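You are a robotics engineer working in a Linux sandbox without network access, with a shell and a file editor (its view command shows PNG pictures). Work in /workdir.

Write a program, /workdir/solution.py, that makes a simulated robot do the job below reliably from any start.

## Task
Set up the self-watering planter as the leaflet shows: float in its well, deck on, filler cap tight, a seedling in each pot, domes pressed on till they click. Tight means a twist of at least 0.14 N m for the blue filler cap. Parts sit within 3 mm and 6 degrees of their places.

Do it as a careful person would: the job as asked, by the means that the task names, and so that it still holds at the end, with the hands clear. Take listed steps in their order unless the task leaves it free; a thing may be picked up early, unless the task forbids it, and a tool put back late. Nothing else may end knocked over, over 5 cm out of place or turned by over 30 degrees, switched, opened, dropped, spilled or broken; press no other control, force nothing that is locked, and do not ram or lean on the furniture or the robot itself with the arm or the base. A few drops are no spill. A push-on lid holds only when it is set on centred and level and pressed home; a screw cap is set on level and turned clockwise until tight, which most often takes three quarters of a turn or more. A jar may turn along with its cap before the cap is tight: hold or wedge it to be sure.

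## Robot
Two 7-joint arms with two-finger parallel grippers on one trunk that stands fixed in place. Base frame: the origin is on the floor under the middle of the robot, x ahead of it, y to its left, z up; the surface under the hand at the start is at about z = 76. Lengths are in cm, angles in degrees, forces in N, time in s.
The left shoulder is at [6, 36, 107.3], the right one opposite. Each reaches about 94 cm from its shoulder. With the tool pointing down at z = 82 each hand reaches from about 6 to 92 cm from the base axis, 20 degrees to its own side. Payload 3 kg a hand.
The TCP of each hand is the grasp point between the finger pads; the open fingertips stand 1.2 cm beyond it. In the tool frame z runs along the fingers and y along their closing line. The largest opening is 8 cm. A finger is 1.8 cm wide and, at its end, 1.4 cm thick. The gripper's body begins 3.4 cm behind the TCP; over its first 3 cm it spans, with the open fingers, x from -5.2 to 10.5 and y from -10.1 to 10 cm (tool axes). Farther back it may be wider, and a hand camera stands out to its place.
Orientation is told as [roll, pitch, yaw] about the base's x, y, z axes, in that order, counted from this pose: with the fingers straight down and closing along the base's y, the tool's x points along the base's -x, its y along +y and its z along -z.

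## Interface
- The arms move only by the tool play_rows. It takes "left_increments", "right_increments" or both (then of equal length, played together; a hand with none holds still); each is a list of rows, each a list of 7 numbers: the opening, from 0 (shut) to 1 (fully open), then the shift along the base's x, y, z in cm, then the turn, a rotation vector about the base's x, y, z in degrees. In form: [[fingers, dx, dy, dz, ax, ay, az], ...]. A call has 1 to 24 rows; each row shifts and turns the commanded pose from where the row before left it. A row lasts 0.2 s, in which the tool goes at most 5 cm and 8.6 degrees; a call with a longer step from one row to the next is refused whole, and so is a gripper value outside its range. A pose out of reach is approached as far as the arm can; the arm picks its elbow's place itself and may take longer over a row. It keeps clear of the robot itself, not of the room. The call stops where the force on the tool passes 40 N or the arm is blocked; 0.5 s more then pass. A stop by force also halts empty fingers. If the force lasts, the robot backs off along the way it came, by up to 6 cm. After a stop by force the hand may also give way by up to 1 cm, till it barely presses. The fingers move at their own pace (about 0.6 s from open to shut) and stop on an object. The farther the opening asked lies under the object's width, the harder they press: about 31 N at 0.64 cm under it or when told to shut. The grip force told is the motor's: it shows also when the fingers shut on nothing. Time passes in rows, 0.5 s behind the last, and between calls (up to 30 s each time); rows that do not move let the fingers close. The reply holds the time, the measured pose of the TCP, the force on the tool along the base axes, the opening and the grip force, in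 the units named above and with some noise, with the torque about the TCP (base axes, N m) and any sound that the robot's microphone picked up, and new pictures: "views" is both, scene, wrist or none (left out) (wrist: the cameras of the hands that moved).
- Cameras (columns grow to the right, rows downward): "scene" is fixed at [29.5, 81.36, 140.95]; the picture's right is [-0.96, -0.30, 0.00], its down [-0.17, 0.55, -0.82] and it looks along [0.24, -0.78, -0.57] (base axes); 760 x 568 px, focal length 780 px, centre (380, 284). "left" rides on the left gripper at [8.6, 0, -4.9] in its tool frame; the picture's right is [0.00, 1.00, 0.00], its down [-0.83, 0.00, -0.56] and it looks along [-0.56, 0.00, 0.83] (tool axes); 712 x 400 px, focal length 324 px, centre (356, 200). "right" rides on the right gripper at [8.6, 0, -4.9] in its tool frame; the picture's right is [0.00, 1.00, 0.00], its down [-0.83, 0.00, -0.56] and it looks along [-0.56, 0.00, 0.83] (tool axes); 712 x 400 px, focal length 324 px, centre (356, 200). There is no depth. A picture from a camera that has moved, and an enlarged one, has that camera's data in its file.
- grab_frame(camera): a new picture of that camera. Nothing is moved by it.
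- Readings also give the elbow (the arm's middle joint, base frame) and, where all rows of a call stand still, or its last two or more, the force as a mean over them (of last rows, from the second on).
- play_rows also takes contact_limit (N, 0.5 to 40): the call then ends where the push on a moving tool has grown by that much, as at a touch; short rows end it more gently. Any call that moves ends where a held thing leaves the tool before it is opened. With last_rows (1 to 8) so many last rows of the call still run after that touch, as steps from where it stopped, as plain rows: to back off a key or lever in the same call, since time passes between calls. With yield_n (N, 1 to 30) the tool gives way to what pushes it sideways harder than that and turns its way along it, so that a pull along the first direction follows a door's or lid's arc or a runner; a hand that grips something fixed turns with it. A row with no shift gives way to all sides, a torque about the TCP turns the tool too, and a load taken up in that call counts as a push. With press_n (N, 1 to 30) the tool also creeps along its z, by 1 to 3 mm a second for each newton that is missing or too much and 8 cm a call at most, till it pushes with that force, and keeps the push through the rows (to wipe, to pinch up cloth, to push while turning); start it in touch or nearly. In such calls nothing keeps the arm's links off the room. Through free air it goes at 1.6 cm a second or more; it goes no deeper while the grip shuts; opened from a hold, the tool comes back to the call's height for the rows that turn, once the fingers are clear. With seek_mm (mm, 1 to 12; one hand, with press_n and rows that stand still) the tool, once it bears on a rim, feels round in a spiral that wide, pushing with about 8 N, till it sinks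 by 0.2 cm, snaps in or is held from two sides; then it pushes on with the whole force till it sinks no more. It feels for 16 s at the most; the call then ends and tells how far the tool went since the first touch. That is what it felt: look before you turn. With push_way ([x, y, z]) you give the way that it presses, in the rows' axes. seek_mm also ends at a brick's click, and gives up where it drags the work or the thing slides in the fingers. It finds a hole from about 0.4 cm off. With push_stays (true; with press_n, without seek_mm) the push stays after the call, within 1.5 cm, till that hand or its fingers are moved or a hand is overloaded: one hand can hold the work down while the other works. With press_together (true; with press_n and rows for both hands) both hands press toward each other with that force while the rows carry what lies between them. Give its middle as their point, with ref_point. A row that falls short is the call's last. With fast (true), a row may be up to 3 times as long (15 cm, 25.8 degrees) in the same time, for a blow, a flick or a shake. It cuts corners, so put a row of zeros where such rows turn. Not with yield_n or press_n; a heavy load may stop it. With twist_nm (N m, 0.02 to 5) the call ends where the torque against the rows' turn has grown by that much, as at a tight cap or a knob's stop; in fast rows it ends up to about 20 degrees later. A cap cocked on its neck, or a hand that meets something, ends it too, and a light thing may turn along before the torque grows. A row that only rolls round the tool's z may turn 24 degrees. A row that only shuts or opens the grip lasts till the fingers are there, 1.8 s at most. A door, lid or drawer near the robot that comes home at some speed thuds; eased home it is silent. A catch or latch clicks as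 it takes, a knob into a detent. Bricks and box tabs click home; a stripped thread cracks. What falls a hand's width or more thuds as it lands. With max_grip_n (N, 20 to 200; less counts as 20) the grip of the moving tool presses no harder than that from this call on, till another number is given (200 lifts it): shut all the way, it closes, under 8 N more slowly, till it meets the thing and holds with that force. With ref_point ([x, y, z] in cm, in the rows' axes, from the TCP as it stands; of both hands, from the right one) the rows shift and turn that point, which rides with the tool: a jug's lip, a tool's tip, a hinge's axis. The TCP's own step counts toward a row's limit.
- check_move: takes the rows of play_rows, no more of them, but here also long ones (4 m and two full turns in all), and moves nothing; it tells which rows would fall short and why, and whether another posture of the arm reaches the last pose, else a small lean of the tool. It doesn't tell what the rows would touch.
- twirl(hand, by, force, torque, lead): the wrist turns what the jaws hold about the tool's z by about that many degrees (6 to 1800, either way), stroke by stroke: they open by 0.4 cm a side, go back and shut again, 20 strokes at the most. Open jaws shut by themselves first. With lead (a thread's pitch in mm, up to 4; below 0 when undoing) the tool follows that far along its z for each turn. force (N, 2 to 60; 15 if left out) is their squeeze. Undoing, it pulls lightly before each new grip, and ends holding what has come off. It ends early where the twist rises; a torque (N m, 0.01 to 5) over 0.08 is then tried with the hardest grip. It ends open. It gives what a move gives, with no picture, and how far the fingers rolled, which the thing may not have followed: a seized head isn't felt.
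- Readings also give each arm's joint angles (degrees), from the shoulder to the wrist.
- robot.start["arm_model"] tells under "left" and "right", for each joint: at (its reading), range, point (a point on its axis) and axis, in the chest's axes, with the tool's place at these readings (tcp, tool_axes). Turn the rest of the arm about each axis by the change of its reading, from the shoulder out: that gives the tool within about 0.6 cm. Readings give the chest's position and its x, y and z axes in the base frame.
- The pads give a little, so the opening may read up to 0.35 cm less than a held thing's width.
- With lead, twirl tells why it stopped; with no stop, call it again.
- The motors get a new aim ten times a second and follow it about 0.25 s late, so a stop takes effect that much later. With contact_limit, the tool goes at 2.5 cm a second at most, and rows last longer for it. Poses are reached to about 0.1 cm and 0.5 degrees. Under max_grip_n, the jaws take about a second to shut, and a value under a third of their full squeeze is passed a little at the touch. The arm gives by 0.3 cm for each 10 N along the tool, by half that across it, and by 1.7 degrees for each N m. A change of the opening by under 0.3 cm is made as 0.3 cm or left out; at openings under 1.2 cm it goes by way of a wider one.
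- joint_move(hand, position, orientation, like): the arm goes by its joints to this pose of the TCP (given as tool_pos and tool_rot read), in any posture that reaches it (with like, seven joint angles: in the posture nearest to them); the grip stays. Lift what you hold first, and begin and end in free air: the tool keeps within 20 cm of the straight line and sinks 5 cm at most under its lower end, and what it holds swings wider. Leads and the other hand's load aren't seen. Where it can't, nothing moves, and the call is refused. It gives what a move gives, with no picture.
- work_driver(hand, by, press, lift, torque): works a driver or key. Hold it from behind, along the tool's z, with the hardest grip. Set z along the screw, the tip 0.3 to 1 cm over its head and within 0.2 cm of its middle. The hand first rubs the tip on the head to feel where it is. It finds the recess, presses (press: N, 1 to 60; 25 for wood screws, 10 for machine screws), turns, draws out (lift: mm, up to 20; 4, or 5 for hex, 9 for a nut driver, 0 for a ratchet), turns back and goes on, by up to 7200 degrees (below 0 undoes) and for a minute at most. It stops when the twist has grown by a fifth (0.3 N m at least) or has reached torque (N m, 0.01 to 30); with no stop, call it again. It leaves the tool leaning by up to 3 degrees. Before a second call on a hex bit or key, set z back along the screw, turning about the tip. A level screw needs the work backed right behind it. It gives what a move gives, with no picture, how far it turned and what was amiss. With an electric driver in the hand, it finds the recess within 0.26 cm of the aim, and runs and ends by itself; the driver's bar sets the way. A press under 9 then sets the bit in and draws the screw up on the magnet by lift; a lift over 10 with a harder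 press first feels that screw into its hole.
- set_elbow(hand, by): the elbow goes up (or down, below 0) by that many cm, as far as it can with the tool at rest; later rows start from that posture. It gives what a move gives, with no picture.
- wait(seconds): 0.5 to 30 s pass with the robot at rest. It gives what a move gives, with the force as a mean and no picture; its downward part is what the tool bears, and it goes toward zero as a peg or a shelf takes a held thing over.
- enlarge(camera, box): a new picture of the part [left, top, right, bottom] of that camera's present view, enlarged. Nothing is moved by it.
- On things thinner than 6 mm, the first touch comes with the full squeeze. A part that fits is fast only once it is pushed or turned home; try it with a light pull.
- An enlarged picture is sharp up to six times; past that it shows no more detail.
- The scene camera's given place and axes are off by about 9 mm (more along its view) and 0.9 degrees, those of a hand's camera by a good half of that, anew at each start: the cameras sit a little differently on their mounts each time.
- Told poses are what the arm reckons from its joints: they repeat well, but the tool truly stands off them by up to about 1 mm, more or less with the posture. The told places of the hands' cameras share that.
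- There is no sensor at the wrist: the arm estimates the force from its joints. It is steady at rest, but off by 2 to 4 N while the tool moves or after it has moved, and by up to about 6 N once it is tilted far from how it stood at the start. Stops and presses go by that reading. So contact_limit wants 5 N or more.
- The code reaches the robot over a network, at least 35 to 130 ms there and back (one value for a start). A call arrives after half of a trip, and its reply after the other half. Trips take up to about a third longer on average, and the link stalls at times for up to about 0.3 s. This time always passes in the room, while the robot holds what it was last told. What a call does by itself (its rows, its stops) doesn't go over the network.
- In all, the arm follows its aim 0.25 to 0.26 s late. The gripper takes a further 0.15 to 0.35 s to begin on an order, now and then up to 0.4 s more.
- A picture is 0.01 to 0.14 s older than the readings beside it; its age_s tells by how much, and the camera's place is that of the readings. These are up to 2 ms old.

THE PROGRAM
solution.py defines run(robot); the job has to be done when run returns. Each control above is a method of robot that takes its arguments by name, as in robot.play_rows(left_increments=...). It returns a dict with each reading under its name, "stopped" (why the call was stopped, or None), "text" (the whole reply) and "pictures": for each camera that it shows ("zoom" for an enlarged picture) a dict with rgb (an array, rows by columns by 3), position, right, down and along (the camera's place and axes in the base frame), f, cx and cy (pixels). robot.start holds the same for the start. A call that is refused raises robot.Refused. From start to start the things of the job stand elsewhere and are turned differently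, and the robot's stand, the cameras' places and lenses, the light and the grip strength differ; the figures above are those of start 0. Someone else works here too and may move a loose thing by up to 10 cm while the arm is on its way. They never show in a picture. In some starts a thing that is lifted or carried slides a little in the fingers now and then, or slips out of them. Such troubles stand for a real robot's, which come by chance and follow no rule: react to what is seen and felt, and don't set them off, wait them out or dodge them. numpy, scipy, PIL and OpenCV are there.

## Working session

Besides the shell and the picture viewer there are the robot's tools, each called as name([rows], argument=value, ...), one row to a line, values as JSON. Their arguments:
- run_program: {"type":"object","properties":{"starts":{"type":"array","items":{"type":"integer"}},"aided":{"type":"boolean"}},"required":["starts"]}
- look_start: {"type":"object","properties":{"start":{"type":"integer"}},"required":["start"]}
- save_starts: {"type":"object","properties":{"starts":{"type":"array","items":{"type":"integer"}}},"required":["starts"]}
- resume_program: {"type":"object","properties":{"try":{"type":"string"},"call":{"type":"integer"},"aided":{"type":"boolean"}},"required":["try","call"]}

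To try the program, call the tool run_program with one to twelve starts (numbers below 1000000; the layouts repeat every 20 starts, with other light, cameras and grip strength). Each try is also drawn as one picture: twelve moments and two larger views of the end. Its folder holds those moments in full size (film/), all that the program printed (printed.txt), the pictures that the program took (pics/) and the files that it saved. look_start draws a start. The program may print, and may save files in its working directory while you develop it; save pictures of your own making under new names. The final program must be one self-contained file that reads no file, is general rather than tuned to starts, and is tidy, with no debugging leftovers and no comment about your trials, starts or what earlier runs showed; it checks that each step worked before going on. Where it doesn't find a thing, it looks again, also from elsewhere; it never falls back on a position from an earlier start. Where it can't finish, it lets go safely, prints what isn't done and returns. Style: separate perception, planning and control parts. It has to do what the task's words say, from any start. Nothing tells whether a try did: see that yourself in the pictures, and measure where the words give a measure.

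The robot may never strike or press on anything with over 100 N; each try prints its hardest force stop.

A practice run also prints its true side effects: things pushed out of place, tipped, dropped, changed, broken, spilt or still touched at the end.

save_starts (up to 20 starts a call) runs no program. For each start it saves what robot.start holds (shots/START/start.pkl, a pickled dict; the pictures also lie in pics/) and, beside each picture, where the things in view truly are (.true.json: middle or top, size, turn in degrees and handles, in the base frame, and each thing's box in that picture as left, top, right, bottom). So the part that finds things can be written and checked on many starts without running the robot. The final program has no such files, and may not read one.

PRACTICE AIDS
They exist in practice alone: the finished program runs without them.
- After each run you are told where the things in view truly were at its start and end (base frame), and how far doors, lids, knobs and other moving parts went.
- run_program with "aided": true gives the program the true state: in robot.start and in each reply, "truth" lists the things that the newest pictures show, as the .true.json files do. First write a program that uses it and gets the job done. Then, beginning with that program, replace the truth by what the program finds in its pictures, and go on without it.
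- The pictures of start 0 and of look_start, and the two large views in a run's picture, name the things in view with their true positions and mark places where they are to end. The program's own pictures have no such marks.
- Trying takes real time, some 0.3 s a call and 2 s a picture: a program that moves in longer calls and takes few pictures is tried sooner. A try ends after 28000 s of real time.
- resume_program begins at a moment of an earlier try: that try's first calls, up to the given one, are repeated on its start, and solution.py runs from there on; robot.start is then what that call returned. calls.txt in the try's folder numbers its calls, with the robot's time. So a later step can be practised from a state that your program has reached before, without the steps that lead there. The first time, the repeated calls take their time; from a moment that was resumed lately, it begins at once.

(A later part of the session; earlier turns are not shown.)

```bash
cd /workdir && wc -l src/*.py && cat src/10_parts.py
```

```text
   140 src/00_geometry.py
   318 src/10_parts.py
   220 src/20_views.py
    83 src/22_fit.py
   209 src/24_search.py
    58 src/26_clutter.py
   196 src/30_world.py
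    84 src/40_kinematics.py
    57 src/42_hand.py
   207 src/44_planner.py
   138 src/60_arm.py
   150 src/62_mover.py
   144 src/64_handler.py
   177 src/70_job.py
  2181 total
# ======================================================================================================
# Part models: each in its own frame, z up, with the origin in the middle of its foot
# ======================================================================================================

def circle(radius, z, x=0.0, gap=0.35):
    """Points along a level circle, and its direction at each."""
    a = np.linspace(0, 2 * np.pi, max(10, int(2 * np.pi * radius / gap)), endpoint=False)
    return np.c_[x + radius * np.cos(a), radius * np.sin(a), z + 0 * a], np.c_[-np.sin(a), np.cos(a), 0 * a]


def line(a, b, gap=0.35):
    a, b = np.array(a, float), np.array(b, float)
    n = max(2, int(norm(b - a) / gap))
    return a + ((np.arange(n) + 0.5) / n)[:, None] * (b - a), np.tile(unit(b - a), (n, 1))


def rectangle(x, y, z, gap=0.7):
    corners = [(x, y, z), (-x, y, z), (-x, -y, z), (x, -y, z)]
    return joined(line(corners[i - 1], corners[i], gap) for i in range(4))


def joined(curves):
    return tuple(np.vstack(part) for part in zip(*curves))


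def box_skin(low, high, gap):
    """Points over the faces of a box."""
    points = grid(*(np.linspace(a, b, int(np.ceil((b - a) / gap)) + 1) for a, b in zip(low, high)))
    return points[box_distance(points, low, high) > -1e-3]


class Shape:
    """A box. Other shapes tell their own solid, edges and colours."""

    round = False

    def __init__(self, name, low, high):
        self.name, self.low, self.high = name, np.array(low, float), np.array(high, float)
        self.middle, self.height = (self.low + self.high) / 2, self.high[2]
        self.skin = box_skin(low, high, max(1.0, max(self.high - self.low) / 16))
        self.edges = rectangle(high[0], high[1], high[2])
        self.patches = []

    def distance(self, points):
        """Signed distance to the room that the thing takes up."""
        return box_distance(points, self.low, self.high)

    def opaque(self, points):
        return self.distance(points) < -0.03

    def curves(self, eye):
        return self.edges

    def hides(self, points, eye):
        """Which of the points the thing covers for that eye."""
        way = eye - points + 1e-9
        a, b = (self.low - points) / way, (self.high - points) / way
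        enter, leave = np.minimum(a, b).max(axis=1).clip(0), np.maximum(a, b).min(axis=1).clip(max=1)
        hit = enter < leave
        along = enter[hit, None] + (leave - enter)[hit, None] * np.linspace(0.1, 0.99, 20) ** 1.6
        hit[hit] = self.opaque(points[hit, None] + along[..., None] * way[hit, None]).any(axis=1)
        return hit

    def outline(self, eye):
        """The points and directions of the edges that show from there."""
        points, tangents = self.curves(eye)
        shown = ~self.hides(points, eye)
        return points[shown], tangents[shown]


class Turned(Shape):
    """A body of revolution, given by (radius, height) pairs."""

    round = True
    CELL, MARGIN = 0.025, 4.0

    def __init__(self, name, profile, rims, walls, patches, solid=None):
        self.radius, height = np.max(profile, axis=0)
        super().__init__(name, (-self.radius, -self.radius, 0), (self.radius, self.radius, height))
        inside = self.section(profile)
        self.distances = self.CELL * (ndimage.distance_transform_edt(~inside) - ndimage.distance_transform_edt(inside))
        self.solid = ndimage.binary_erosion(self.section(solid or profile), iterations=2, border_value=1)
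        self.walls = walls
        self.edges = joined(circle(r, z) for r, z in rims)
        self.patches = [(colour, joined(circle(r, z, gap=0.8) for r, z in rings)[0]) for colour, rings in patches]
        steps = [np.linspace(a, b, int(norm(np.subtract(b, a)) / 0.9) + 2) for a, b in zip(profile, profile[1:])]
        self.skin = joined(circle(r, z, gap=0.7) for r, z in np.unique(np.vstack(steps), axis=0) if r > 0)[0]

    def section(self, profile):
        size = np.array([self.height + 2 * self.MARGIN, self.radius + self.MARGIN]) / self.CELL
        corners = np.rint((np.array(profile) + [0, self.MARGIN]) / self.CELL).astype(np.int32)
        return cv2.fillPoly(np.zeros(size.astype(int), np.uint8), [corners], 1) > 0

    def look_up(self, table, points):
        row = np.rint((points[..., 2] + self.MARGIN) / self.CELL).astype(int)
        column = np.rint(np.hypot(points[..., 0], points[..., 1]) / self.CELL).astype(int)
        return table[row.clip(0, table.shape[0] - 1), column.clip(0, table.shape[1] - 1)]

    def distance(self, points):
        return np.maximum(self.look_up(self.distances, points), super().distance(points))

    def opaque(self, points):
        return self.look_up(self.solid, points)

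    def curves(self, eye):
        curves = [self.edges]
        for (r0, z0), (r1, z1) in self.walls:
            grazing = (r0 + (r1 - r0) / (z1 - z0) * (eye[2] - z0)) / max(np.hypot(eye[0], eye[1]), 1e-6)
            if abs(grazing) < 0.97:
                for a in np.arctan2(eye[1], eye[0]) + np.arccos(grazing) * np.array([1, -1]):
                    out = np.array([np.cos(a), np.sin(a), 0])
                    curves.append(line(r0 * out + z0 * EZ, r1 * out + z1 * EZ))
        return joined(curves)


class Cap(Turned):
    """Its top edge is rounded and shows where the sight line grazes it; on the near side, the knurl's end shows."""

    def curves(self, eye):
        core, along = circle(1.42, 1.3, gap=0.25)
        out, normal = np.cross(along, EZ), unit(np.cross(eye - core, along))
        normal *= np.sign(np.sum(normal * (out + EZ), axis=1, keepdims=True))
        near_side = np.sum((eye - core) * out, axis=1, keepdims=True) > 0.2
        return joined([super().curves(eye), (core + np.where(near_side, 0.19 * out - 0.09 * EZ, 0.2 * normal), along)])


class Trough(Shape):
    """An open box with rounded edges, a ledge for the deck along each long wall, and the float's well."""

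    HALF, WALL, HEIGHT, FLOOR, ROUNDING = (13.49, 3.7), 0.47, 5.8, 0.4, 0.16
    LEDGE_Y, LEDGE_Z = 2.8, 5.27
    WELL_X, WELL_OUTER, WELL_INNER, WELL_TOP = 10.4, 1.26, 0.91, 3.41

    def __init__(self):
        (x, y), top = self.HALF, self.HEIGHT
        super().__init__("trough", (-x, -y, 0), (x, y, top))
        self.edges = joined([*(line((-12.5, at, self.LEDGE_Z), (12.5, at, self.LEDGE_Z), 1.2) for at in (-self.LEDGE_Y, self.LEDGE_Y)),
                             *(circle(r, self.WELL_TOP, self.WELL_X, 0.25) for r in (self.WELL_OUTER, self.WELL_INNER))])
        self.patches = [("white", grid(span(12, 2), (-3, 0, 3), (top,))),
                        ("not white", rectangle(x + 3.5, y + 4, 2.0, 3.0)[0])]

    def curves(self, eye):
        """A rounded edge shows sharply only where the sight line grazes it."""
        curves, r = [self.edges], self.ROUNDING
        for (out, along, half, length), side in itertools.product(((EX, EY, *self.HALF), (EY, EX, *self.HALF[::-1])), (1, -1)):
            for inset, z, facing, up in ((r, self.HEIGHT - r, 1, 1), (self.WALL - r, self.HEIGHT - r, -1, 1), (r, r + 0.07, 1, -1)):
                axis = side * (half - inset) * out + z * EZ
                normal = unit(np.cross(eye - axis, along))
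                normal = normal * np.sign(normal[2] * up)
                if (normal @ out) * side * facing > -0.05:
                    point, reach = axis + r * normal, (length - 0.6) * along
                    curves.append(line(point - reach, point + reach, 0.03 * length + 0.2))
        return joined(curves)

    def opaque(self, points):
        return self.distance(points) < -0.09

    def distance(self, points):
        x, y = np.subtract(self.HALF, self.WALL)
        hollow = np.minimum(box_distance(points, (-x, -y, self.LEDGE_Z), (x, y, 99)),
                            box_distance(points, (-x, -self.LEDGE_Y, self.FLOOR), (x, self.LEDGE_Y, 99)))
        walls = np.maximum(super().distance(points), -hollow)
        out = np.hypot(points[..., 0] - self.WELL_X, points[..., 1])
        well = np.maximum(np.maximum(out - self.WELL_OUTER, self.WELL_INNER - out), points[..., 2] - self.WELL_TOP)
        return np.minimum(walls, np.maximum(well, -points[..., 2]))


class Deck(Shape):
    HALF, THICKNESS = (12.9, 3.1), 0.5
    HOLES_X, HOLE = (-8.8, -2.4, 4.0), 2.1
    NECK_X, NECK_OUTER, NECK_INNER, NECK_TOP = 10.4, 1.28, 0.94, 2.12

    def __init__(self):
        (x, y), top = self.HALF, self.THICKNESS
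        super().__init__("deck", (-x, -y, 0), (x, y, self.NECK_TOP))
        self.skin = np.vstack([box_skin((-x, -y, 0), (x, y, top), 1.3),
                               circle(self.NECK_OUTER, self.NECK_TOP, self.NECK_X)[0]])
        self.edges = joined([rectangle(x, y, top), *(circle(self.HOLE, top, hole) for hole in self.HOLES_X),
                             circle(self.NECK_OUTER, self.NECK_TOP, self.NECK_X, 0.25),
                             circle(self.NECK_INNER, self.NECK_TOP, self.NECK_X, 0.25)])
        face = grid(span(12, 1.5), span(2.6, 1.3), (top,))
        self.patches = [("green", face[self.distance(face) < 0.05]),
                        ("not green", rectangle(x + 1.5, y + 1.5, top, 2.5)[0]),
                        ("not green", joined(circle(0.8, top, hole) for hole in self.HOLES_X)[0])]

    def distance(self, points):
        x, y = self.HALF
        plate = box_distance(points, (-x, -y, 0), (x, y, self.THICKNESS))
        holes = np.min([np.hypot(points[..., 0] - hole, points[..., 1]) for hole in self.HOLES_X], axis=0)
        out = np.hypot(points[..., 0] - self.NECK_X, points[..., 1])
        neck = np.maximum(out - self.NECK_OUTER, abs(points[..., 2] - self.NECK_TOP / 2) - self.NECK_TOP / 2)
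        return np.maximum(np.minimum(plate, neck), np.maximum(self.HOLE - holes, self.NECK_INNER - out))


class Board(Shape):
    HALF, THICKNESS, RIM = (30.0, 10.0), 1.1, 0.22

    def __init__(self):
        (x, y), top = self.HALF, self.THICKNESS
        super().__init__("work board", (-x, -y, 0), (x, y, top))
        self.edges = rectangle(x - self.RIM, y - self.RIM, top)
        inside, around = rectangle(x - 1.2, y - 1.2, top, 3.0)[0], rectangle(x + 1.2, y + 1.2, top, 3.0)[0]
        self.patches = [("grey blue", inside), ("not wood", inside), ("not grey blue", around)]


class Leaflet(Shape):
    """A sheet that leans back on a prop: its foot along x at -y, its top edge at RIDGE_Y."""

    HALF, HEIGHT, RIDGE_Y = (21.0, 9.65), 26.5, 5.4

    def __init__(self):
        (x, y), top = self.HALF, self.HEIGHT
        super().__init__("leaflet", (-x, -y, 0), (x, y, top))
        corners = [(x, -y, 0), (-x, -y, 0), (-x, self.RIDGE_Y, top), (x, self.RIDGE_Y, top)]
        self.edges = joined(line(corners[i - 1], corners[i], 1.0) for i in range(4))
        face = grid(span(19, 3.8), np.linspace(0.04, 0.8, 8))
        around = np.vstack([grid((-23, 23), np.linspace(0.04, 0.8, 8)), grid(span(19, 2.4), (-0.08,))])
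        self.patches = [(colour, np.c_[at[:, 0], (y + self.RIDGE_Y) * at[:, 1] - y, top * at[:, 1]])
                        for colour, at in (("white", face), ("not white", around))]

    def distance(self, points):
        y = self.HALF[1]
        face = (points + y * EY) @ unit([0, -self.HEIGHT, y + self.RIDGE_Y])
        return np.maximum(face, super().distance(points))


TROUGH, DECK, BOARD, LEAFLET = Trough(), Deck(), Board(), Leaflet()

FLOAT = Turned("float",
               profile=[(0, 0), (0.85, 0), (0.85, 2.25), (0.19, 2.25), (0.19, 4.67), (0.4, 4.67), (0.4, 5.6), (0, 5.6)],
               solid=[(0, 0.15), (0.85, 0.15), (0.85, 2.25), (0.19, 2.25), (0.19, 4.7), (0.39, 4.7), (0.39, 5.53), (0, 5.53)],
               rims=[(0.85, 0.15), (0.85, 2.25), (0.39, 4.69), (0.39, 5.53)],
               walls=[((0.85, 0), (0.85, 2.25)), ((0.19, 2.25), (0.19, 4.67)), ((0.4, 4.67), (0.4, 5.6))],
               patches=[("red", [(0.1, 4.8), (0.1, 5.3), (0.01, 4.0)])])
CAP = Cap("filler cap",
          profile=[(0, 1.25), (1.35, 1.25), (1.35, 0), (1.65, 0), (1.65, 1.5), (0, 1.5)],
          solid=[(0, 0.03), (1.6, 0.03), (1.6, 1.3), (1.45, 1.48), (0, 1.48)],
          rims=[(1.62, 0.02)],
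          walls=[((1.65, 0.1), (1.65, 1.2))],
          patches=[("blue", [(0.4, 1.5), (1.2, 1.5)])])
POT = Turned("pot",
             profile=[(0, 0), (1.64, 0), (2.08, 3), (2.35, 3), (2.35, 4), (1.83, 4), (1.42, 0.4), (0, 0.4)],
             rims=[(1.64, 0), (2.35, 3), (2.35, 4), (1.83, 4)],
             walls=[((1.64, 0), (2.08, 3)), ((2.35, 3), (2.35, 4))],
             patches=[("clay", [(2.1, 4), (2.1, 3.3), (1.6, 1.8), (1.3, 0.5)])])
PLUG = Turned("seedling",
              profile=[(0, 0), (1.3, 0), (1.65, 3.5), (1.65, 4.5), (1.3, 5.5), (1.3, 6.6), (0, 6.6)],
              solid=[(0, 0), (1.3, 0), (1.65, 3.5), (1.65, 4.5), (0.1, 4.5), (0.1, 5.8), (1, 5.9), (1, 6.4), (0, 6.4)],
              rims=[(1.3, 0.14), (1.65, 4.49)],
              walls=[((1.3, 0), (1.65, 3.5)), ((1.65, 3.5), (1.65, 4.5))],
              patches=[("soil", [(0.9, 0.5), (1.1, 2.0), (1.2, 3.5)]), ("leaf", [(0.3, 6.1)])])
DOME = Turned("dome",
              profile=[(2.15, 0), (2.41, 0), (2.41, 0.5), (2.34, 3.0), (1.7, 3.9), (0.5, 4.45), (0.5, 4.7), (0, 4.7),
                       (0, 4.3), (1.6, 3.8), (2.15, 2.9)],
              solid=[(2.15, 0), (2.41, 0), (2.41, 0.5), (2.15, 0.5)],
              rims=[(2.14, 0), (2.42, 0), (2.42, 0.5), (2.14, 0.5), (0.5, 4.62)],
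              walls=[((2.35, 1.2), (2.35, 2.9))],
              patches=[("white line", [(2.25, 0.25)]), ("white line", [(0.1, 4.6)])])


class Thing:
    """One thing on the table, where it was last seen, and how well its edges and all of it met the pictures."""

    def __init__(self, shape, pose):
        self.shape, self.pose = shape, pose
        self.match = self.score = 0.0

    @property
    def name(self):
        return self.shape.name

    @property
    def certainty(self):
        """For a thing that was expected here: good edges will do, as shadow and glare upset colours."""
        return max(self.score, self.match - 0.08)

    @property
    def middle(self):
        return self.pose.to_world(self.shape.middle)

    @property
    def skin(self):
        return self.pose.to_world(self.shape.skin)

    def distance(self, points):
        return self.shape.distance(self.pose.to_local(points))

    def outline(self, eye):
        points, tangents = self.shape.outline(self.pose.to_local(eye))
        return self.pose.to_world(points), tangents @ self.pose.R.T

    def move_to(self, pose):
        """Takes a new pose; a round thing keeps its turn about its axis, which can't be seen."""
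        self.pose = Pose(pose.p, self.pose.R).aligned(pose.axis) if self.shape.round else pose

    def hides(self, points, eye):
        return self.shape.hides(self.pose.to_local(points), self.pose.to_local(eye))


class Assembly(Shape):
    """Things that move as one, in the frame of the first. Those in mute only cover the others' edges."""

    def __init__(self, things, mute):
        first = things[0]
        super().__init__("planter", first.shape.low, first.shape.high)
        self.parts = [Thing(thing.shape, first.pose.inverse() @ thing.pose) for thing in things]
        self.patches, self.mute = first.shape.patches[1:], mute

    def outline(self, eye):
        curves = []
        for part in self.parts:
            if part.shape not in self.mute:
                points, tangents = part.outline(eye)
                hidden = np.any([other.hides(points, eye) & (other is not part) for other in self.parts], axis=0)
                curves.append((points[~hidden], tangents[~hidden]))
        return joined(curves)
```

```bash
cd /workdir && cat src/24_search.py src/30_world.py
```

```text
# ======================================================================================================
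# Perception: finding things, by trying the ways in which they can rest
# ======================================================================================================

TABLE_Z, PAD = 76.0, 0.3
SURE, LIKELY = 0.72, 0.46


def axis_rotations(step):
    """Rotations that point a round thing's axis in all directions, about that many degrees apart."""
    rotations = []
    for tilt in np.linspace(0, 180, int(round(180 / step)) + 1):
        for way in np.linspace(0, 360, max(1, int(round(360 / step * np.sin(np.radians(tilt))))), endpoint=False):
            rotations.append(turn(way * EZ) @ turn(tilt * EY))
    return rotations


def level_rotations(yaws):
    return list(turn(np.outer(yaws, EZ)))


class Ground:
    """The height of the table, or of the given things on it, all over the place of work."""

    CELL, LOW, HIGH = 0.25, np.array([10.0, -80.0]), np.array([120.0, 80.0])

    def __init__(self, things=()):
        self.heights = np.full(((self.HIGH - self.LOW) / self.CELL).astype(int), TABLE_Z, np.float32)
        for thing in things:
            shape = thing.shape
            inside = grid(*(np.linspace(a + 0.05, b - 0.05, int((b - a) / 0.2) + 1) for a, b in zip(shape.low, shape.high)))
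            points = thing.pose.to_world(inside[shape.distance(inside) < 0.05])
            np.maximum.at(self.heights, self.cells(points), points[:, 2] + 0.05)

    def cells(self, points):
        index = ((points[..., :2] - self.LOW) / self.CELL).astype(int).clip(0, np.array(self.heights.shape) - 1)
        return index[..., 0], index[..., 1]

    def under(self, points):
        return self.heights[self.cells(points)]

    def rest(self, shape, R, spots):
        """The origins of the shape, so turned, when it is let down with its middle over each spot."""
        skin = (shape.skin - shape.middle) @ R.T
        skin = skin[skin[:, 2] < skin[:, 2].min() + 2.5]
        skin = skin[::len(skin) // 60 + 1]
        z = (self.under(spots[:, None] + 0.93 * skin[:, :2]) - skin[:, 2]).max(axis=1)
        return np.c_[spots, z] - R @ shape.middle


class Search:
    """Looks for one kind of thing in some pictures."""

    def __init__(self, shape, views, ground, others=()):
        self.shape, self.views, self.ground, self.others = shape, views, ground, list(others)

    def scores(self, R, places, tolerance, others=()):
        """Colour and edge scores, from 0 to 1, of the shape at each place."""
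        thing = Thing(self.shape, Pose(places[len(places) // 2], R))
        shifts = places - thing.pose.p
        likeness, shown = sum(view.colour_scores(thing, shifts, tolerance) for view in self.views).swapaxes(0, 1)
        colour = np.prod(0.05 + 0.95 * likeness / (shown + 0.1), axis=0)
        if tolerance > 1:
            return colour, colour
        met, tried = zip(*(view.edge_scores(thing, shifts, tolerance, others) for view in self.views))
        return colour, sum(met) / (sum(tried) + 15)

    def scan(self, rotations, centre, half, tolerance):
        """The best resting pose for each rotation, near that centre, with its score; the best come first."""
        spots = grid(span(half, tolerance), span(half, tolerance)) + centre[:2]
        found = []
        for R in rotations:
            places = self.ground.rest(self.shape, R, spots)
            colour, edges = self.scores(R, places, tolerance)
            score = colour ** 0.3 * edges ** 0.7
            found.append((score.max(), Pose(places[score.argmax()], R)))
        return sorted(found, key=lambda entry: -entry[0])

    def fitted(self, belief, reach=0.45):
        """The thing, fitted to the edges from that belief, with its match and score from 0 to 1."""
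        thing = Thing(self.shape, belief.pose)
        near = [other for other in self.others if other.distance(thing.middle) < 12 + norm(self.shape.high)]
        fit = Fit([thing], self.views, near, [belief]).run(*np.geomspace(reach, 0.12, 4))
        colour, edges = self.scores(thing.pose.R, thing.pose.p[None], 0.15, near)
        thing.match = float(np.sqrt(edges[0] * fit.support()))
        thing.score = float(colour[0] ** 0.2 * thing.match ** 0.8)
        return thing

    def polish(self, pose, tilt, height=0.2):
        return self.fitted(Belief(pose, (1, 1, height), (tilt, tilt, 10)))

    def nudged(self, poses, shifts, tolerance):
        """Of those poses, each under each of the shifts, the one whose edges meet the pictures' best."""
        found = []
        for pose in poses:
            colour, edges = self.scores(pose.R, pose.p + shifts, tolerance, self.others)
            score = colour ** 0.2 * edges ** 0.8
            found.append((score.max(), pose.shifted(shifts[score.argmax()])))
        return max(found, key=lambda entry: entry[0])[1]

    def near(self, pose, tilt, half=0.9, height=0.08):
        """The thing close to that pose, at about the same height."""
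        starts = pose, self.nudged([pose], grid(span(half, 0.15), span(half, 0.15), (0,)), 0.15)
        return max((self.polish(start, tilt, height) for start in starts), key=lambda thing: thing.score)

    def held(self, pose, tool):
        """The thing between the fingers: as expected, or slid and turned about their closing line.

        One picture tells depth poorly, so the thing counts as unmoved unless it shows beside its place.
        """
        def fitted(start, shift, turned, axes=tool.R):
            return self.fitted(Belief(start, shift, (0.1, turned, 0.1 if self.shape.round else 2), axes))

        sight = tool.to_local(pose.to_world(self.shape.middle)) - tool.to_local(self.views[0].eye.p)
        axes = tool.R @ turn(np.degrees(np.arctan2(sight[0], sight[2])) * EY)
        thing = fitted(pose, (0.1, 0.05, 0.004), 0.1, axes) if self.shape.round else fitted(pose, 0.1, 0.1)
        slid, turned = fitted(pose, (0.15, 0.05, 0.1), 0.1), fitted(pose, (0.15, 0.05, 0.1), 4.0)
        if abs((thing.pose.p - pose.p) @ axes[:, 0]) > 0.2 or slid.match > thing.match + 0.1:
            thing = slid
        if turned.match > slid.match + 0.04 and angle_between(turned.pose.axis, pose.axis) > 2.5:
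            thing = turned
        if thing.match < 0.75:
            pivot = tool.along(PAD)
            poses = [pivot @ Pose(R=turn(by * EY)) @ pivot.inverse() @ pose for by in span(40, 4)]
            start = self.nudged(poses, grid(span(1.4, 0.2), (0,), span(1.4, 0.2)) @ tool.R.T, 0.2)
            far = fitted(start, (0.15, 0.05, 0.1), 4.0)
            if far.match > max(thing.match + 0.08, slid.match + 0.08, 0.55):
                return far
        return thing

    def best(self, poses, *tilts):
        return max((self.polish(pose, tilt) for pose in poses for tilt in tilts), key=lambda thing: thing.score)

    def long_thing(self, centre, half, tilts=(0.3,)):
        """The best place for a long thing that stands about level, anywhere near that centre."""
        found = self.scan(level_rotations(np.arange(0, 360, 10)), centre, half, 2.0)
        for count, yaws, reach, tolerance in ((6, span(7.5, 2.5), 2.4, 0.6), (4, span(2, 1), 0.9, 0.3)):
            found = [self.scan(level_rotations(pose.yaw + yaws), pose.to_world(self.shape.middle), reach, tolerance)[0]
                     for _, pose in found[:count]]
            found.sort(key=lambda entry: -entry[0])
        pose = self.best([pose for _, pose in found[:3]], *tilts).pose
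        variants = [Pose(R=turn(180 * EZ)), Pose(), Pose(0.45 * EY), Pose(-0.45 * EY)]
        level = Pose(self.ground.rest(self.shape, turn(pose.yaw * EZ), pose.to_world(self.shape.middle)[None, :2])[0],
                     turn(pose.yaw * EZ))
        return self.best([start @ variant for start in (pose, level) for variant in variants], max(tilts))

    def round_thing(self, centre, half=2.4, again=True):
        """The best pose for a round part near that centre: standing, or else in any way that it can lie."""
        standing = self.polish(self.scan([np.eye(3)], centre, half, 0.3)[0][1], 4)
        if standing.pose.tilt < 6:
            upright = self.polish(Pose(self.ground.rest(self.shape, np.eye(3), standing.middle[None, :2])[0]), 0.03, 0.08)
            standing = upright if upright.score > standing.score - 0.06 else standing
        if standing.score > SURE and standing.pose.tilt < 1:
            return standing
        lying = self.best([pose for _, pose in self.scan(axis_rotations(18)[1:], centre, half, 0.4)[:5]], 12)
        thing = lying if lying.score > standing.score + (0.02 if lying.pose.tilt > 7 else 0.08) else standing
        if again and thing.score > 0.3 and abs(thing.middle - centre)[:2].max() > half - 0.5:
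            return max(thing, self.round_thing(thing.middle, half, False), key=lambda thing: thing.score)
        return thing

    def spots(self, low, high, count):
        """The places where the shape's own colours gather in all pictures, the clearest first."""
        xy = grid(np.arange(low[0], high[0], 0.8), np.arange(low[1], high[1], 0.8))
        points = np.vstack([np.c_[xy, self.ground.under(xy) + z] for z in np.linspace(0.9, self.shape.height - 0.9, 3)])
        name = self.shape.patches[0][0]
        white = [other for other in self.others if other.shape in (TROUGH, LEAFLET) and name == "white line"]
        total, seen = np.zeros(len(points)), np.zeros(len(points))
        for view in self.views:
            level = 1 + int(view.f > 500)
            clear = view.clear_of(view.fingers + white, level)
            scale = view.f * max(-view.eye.axis[2], 0.5) / max(view.eye.p[2] - TABLE_Z - 2, 10)
            blur = max(0.6 * self.shape.radius * scale / 2 ** level, 1)
            here, around = (cv2.GaussianBlur(view.colour(name, level, scale) * clear, (0, 0), n * blur) for n in (1, 3))
            votes = (here - around).clip(0) * (1 - around) ** 4
            row, column, inside = view.cells(points, np.zeros((1, 3)), level)
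            inside &= clear[row, column]
            total += (np.log(votes[row, column] + 0.02) * inside)[0]
            seen += inside[0]
        votes = np.exp((total + np.log(0.02)) / (seen + 1))
        for other in self.others:
            votes[other.distance(points) < (1.5 if other.shape is LEAFLET else 0.3)] = 0
        found = []
        while len(found) < count and votes.max() > 0.03:
            found.append(points[votes.argmax()])
            votes[norm((points - found[-1])[:, :2]) < 3.2] = 0
        return found


def calibrate(things, views, others):
    """Finds how the cameras sit on their mounts, from things that many of their pictures show."""
    def aligned(view, half):
        shifts = grid(span(half, 0.2), span(half, 0.2), span(half, 0.6)) @ view.eye.R.T
        return shifts[np.argmax(sum(view.edge_scores(thing, shifts, 0.2, others, 200)[0] for thing in things))]

    views = [view for view in views if sum(len(view.outline(thing, others)[0]) for thing in things) > 130 * len(things)]
    fit = Fit(things, views, others, [Belief(thing.pose, (0.5, 0.5, 0.15), (0.5, 0.5, 3)) for thing in things], {view.camera for view in views})
    for half in (1.3, 0.6):
        fit.shifts = np.array([aligned(view, half) for view in views]).reshape(-1, 3)
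        fit.run(0.3)
    return fit.run(0.25, 0.2, 0.15, 0.1, 0.1).support()


def clearest_views(views, point, others, count):
    """Those of the pictures that show the surroundings of that point best."""
    around = point + grid((-1.5, 1.5), (-1.5, 1.5), (0, 1.5))
    merits = [view.shows(around, others).mean() ** 2 * min(view.scale(point), 30) ** 0.5 for view in views]
    return [views[i] for i in np.argsort(merits)[::-1][:count] if merits[i] > 0.5]


# ======================================================================================================
# Perception: what is known of the table, kept up to date from new pictures
# ======================================================================================================

COUNTS = {FLOAT: 1, CAP: 1, POT: 3, PLUG: 3, DOME: 3}
STAND = Shape("deck's stand", (-9, -3.1, -1.2), (9, 3.1, 0))


class Seat:
    """Where a part belongs on another (its base), how far above that the two first meet, and how far it then goes in."""

    def __init__(self, shape, base, offset, entry, travel=0.0):
        self.shape, self.base, self.offset, self.entry, self.travel = shape, base, offset, entry, travel

    @property
    def pose(self):
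        return self.base.pose @ self.offset

    @property
    def up(self):
        return self.base.pose.axis

    def depth(self, thing):
        return -self.pose.to_local(thing.pose.p)[2]

    def holds(self, thing, within=0.3, tilt=5.0):
        """Whether the thing sits here."""
        pose = self.pose.along(-np.clip(self.depth(thing), 0, self.travel))
        angle = angle_between(pose.axis, thing.pose.axis) if self.shape.round else pose.off(thing.pose)[1]
        return thing.shape is self.shape and norm(thing.middle - pose.to_world(self.shape.middle)) < within and angle < tilt


class World:
    """The known things, and those of them that belong to the planter by now (fitted)."""

    def __init__(self):
        self.things, self.fitted, self.level = [], [], None
        self.clutter = Clutter()

    def of(self, *shapes):
        return [thing for thing in self.things if thing.shape in shapes]

    def one(self, shape):
        return self.of(shape)[0]

    def loose(self, *shapes):
        return [thing for thing in self.of(*shapes) if thing not in self.fitted]

    def others(self, *things):
        return [other for other in self.things if other not in things and other.shape is not BOARD]

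    def missing(self):
        return [shape for shape, count in COUNTS.items() if len(self.of(shape)) < count]

    def ground(self, without=None):
        bearers = self.of(BOARD, STAND, TROUGH, DECK) + [thing for thing in self.fitted if thing.shape.round]
        return Ground([thing for thing in bearers if thing is not without])

    def stands_firm(self, trough):
        """Whether the trough is level, and borne wherever something will be pressed onto it."""
        under = Ground(self.of(BOARD)).under(trough.pose.to_world(rectangle(12.5, 1.6, 0)[0]))
        return trough.pose.tilt < 2 and np.ptp(under) < 0.3

    def is_on_planter(self, thing):
        return np.all(abs(self.one(TROUGH).pose.to_local(thing.middle)[:2]) < TROUGH.HALF)

    def seats(self, shape):
        trough, deck = self.one(TROUGH), self.one(DECK)
        pots = [pot for pot in self.of(POT) if pot in self.fitted]
        pots.sort(key=lambda pot: deck.pose.to_local(pot.pose.p)[0])
        places = {FLOAT: [(trough, TROUGH.WELL_X, 0.8, 2.6)],
                  DECK: [(trough, 0, 5.3, 1.1)],
                  CAP: [(deck, DECK.NECK_X, 1.55, 0.57, 0.6)],
                  POT: [(deck, x, -2.5, 3.0) for x in DECK.HOLES_X],
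                  PLUG: [(pot, 0, 0.4, 3.6) for pot in pots],
                  DOME: [(pot, 0, 4.1, 2.9, 0.1) for pot in pots]}
        return [Seat(shape, base, Pose([x, 0, z]), *lengths) for base, x, z, *lengths in places[shape]]

    def search(self, thing, views):
        return Search(thing.shape, views, self.ground(thing), self.others(thing))

    def shift(self, thing, pose):
        """Gives the thing a new pose; the whole planter goes along with a part of it."""
        before = thing.pose
        thing.move_to(pose)
        if thing in self.fitted:
            for other in self.fitted:
                if other is not thing:
                    other.pose = thing.pose @ before.inverse() @ other.pose

    def find_large(self, board, views, close_views):
        """Finds deck, trough and leaflet around the board, and calibrates the cameras on the first two."""
        clear, stand = clearest_views(views, board.middle, [], 6), Ground([board])
        stand.heights -= STAND.low[2]
        deck = Search(DECK, clear, stand).long_thing(board.middle, 24)
        calibrate([deck], views + close_views, [])
        trough = Search(TROUGH, clear, Ground([board])).long_thing(board.middle, 24, (0.3, 4))
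        if min(deck.score, trough.score) < 0.3 or calibrate([deck, trough], views + close_views, [deck, trough]) < 0.6:
            raise Trouble("the trough and the deck don't show clearly")
        board = Search(BOARD, views, Ground(), [deck, trough]).long_thing(board.middle, 2)
        leaflet = Search(LEAFLET, views[::2], Ground(), [deck, trough]).long_thing(board.middle, 36)
        self.things, self.fitted = [board, deck, trough] + [leaflet] * (leaflet.score > 0.25), [trough]
        self.level = trough.pose.p[2]

    def find_parts(self, shape, views, centre, half):
        """Adds the missing parts of that kind that show around the centre; returns the places of doubtful ones."""
        def distinct(things):
            kept = []
            for thing in sorted(things, key=lambda thing: -thing.score):
                if all(norm(thing.middle - other.middle) > 1.4 * shape.radius for other in kept + self.of(shape)):
                    kept.append(thing)
            return kept

        wanted, others, ground, found = COUNTS[shape] - len(self.of(shape)), self.others(), self.ground(), []
        for spot in Search(shape, views, ground, others).spots(centre[:2] - half, centre[:2] + half, wanted + 4):
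            clear = clearest_views(views, spot, others, 5)
            if clear and sum(thing.score > 0.65 for thing in distinct(found)) < wanted:
                found.append(Search(shape, clear, ground, others).round_thing(spot))
        found = distinct(found)
        self.things += [thing for thing in found[:wanted] if thing.score > LIKELY]
        return [thing.middle for thing in found if 0.25 < thing.score <= LIKELY]

    def find_again(self, thing, views):
        """Finds the trough or the deck within a hand's width of where it was."""
        ground = Ground(self.of(BOARD))
        if thing.shape is DECK:
            ground.heights[:] = thing.pose.p[2]
        grounds = [ground] + [self.ground(thing)] * (thing not in self.fitted)
        found = max((Search(thing.shape, views, ground, self.loose(*COUNTS)).long_thing(thing.middle, 14, (0.3, 4))
                     for ground in grounds), key=lambda found: found.score)
        if found.score < LIKELY:
            raise Lost(thing, f"the {thing.name} is not to be found")
        self.shift(thing, found.pose)

    def refit(self, thing, views):
        """Brings the place of a thing up to date."""
        search, standing = self.search(thing, views), thing.pose.tilt < 1.5 or thing in self.fitted
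        found = search.near(thing.pose, 0.03 if standing else 5, height=0.08 if standing else 0.2)
        if thing in self.loose(*COUNTS) and found.match < (0.68 if standing else 0.6):
            other = search.round_thing(thing.middle)
            if other.match > found.match + 0.08 and other.score > found.score:
                found = other
        if found.certainty < LIKELY or angle_between(found.pose.axis, thing.pose.axis) > 25:
            raise Lost(thing, f"the {thing.name} is no longer as it was seen")
        self.shift(thing, found.pose)

    def refit_planter(self, views):
        """Brings the planter's place up to date. It slides about, but keeps its height and its tilt."""
        trough = self.one(TROUGH)
        whole = Assembly(self.fitted, mute=(FLOAT, CAP, PLUG, DOME))
        found = Search(whole, views, None, self.others(*self.fitted)).near(trough.pose.at_height(self.level), 0.03, height=0.02)
        if found.match < 0.45:
            raise Lost(trough, "the planter is no longer where it was seen")
        self.shift(trough, found.pose)

    def refit_base(self, base, view):
        """Corrects the planter's place from a close picture of that part of it."""
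        found = self.search(base, [view]).fitted(Belief(base.pose, (0.1, 0.1, 0.01), (0.03, 0.03, 0.05)), 0.2)
        if found.match > 0.4:
            self.shift(base, found.pose)

    def seen_in(self, seat, thing, views):
        """Whether the pictures show the thing in that seat; if so, it belongs to the planter from now on."""
        def best(shift, tilt, reach):
            starts = [seat.pose.along(-depth) for depth in np.arange(0, seat.travel + 0.1, 0.3)]
            return max((search.fitted(Belief(start, shift, tilt), reach) for start in starts), key=lambda found: found.match)

        search = self.search(thing, views)
        seated, free = best(0.05, 0.3, 0.2), best(0.5, 5, 0.6)
        least = 0.5 if thing.shape in (DECK, CAP, POT) else 0.35
        if seated.certainty < least or free.match > seated.match + 0.12 and not seat.holds(free):
            return False
        self.admit(thing, seat, seat.depth(seated))
        return True

    def admit(self, thing, seat, depth):
        thing.pose = seat.pose.along(-np.clip(depth, 0, seat.travel))
        self.things += [thing] * (thing not in self.things)
        self.fitted += [thing] * (thing not in self.fitted)

    def find_seated(self, shape, views):
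        """Looks whether a missing part sits in one of its seats."""
        for seat in self.seats(shape):
            if seat.base in self.fitted and shape in self.missing() and not any(map(seat.holds, self.of(shape))):
                self.seen_in(seat, Thing(shape, seat.pose), views)

    def gone(self, view, *but):
        """The loose parts that the picture should show plainly, but doesn't."""
        gone = []
        for thing in self.loose(*COUNTS):
            if thing not in but and view.scale(thing.middle) > 9 and view.shows(thing.skin, self.others(thing)).mean() > 0.9:
                if self.search(thing, [view]).near(thing.pose, 2, 0.6).certainty < 0.35:
                    gone.append(thing)
        return gone
```

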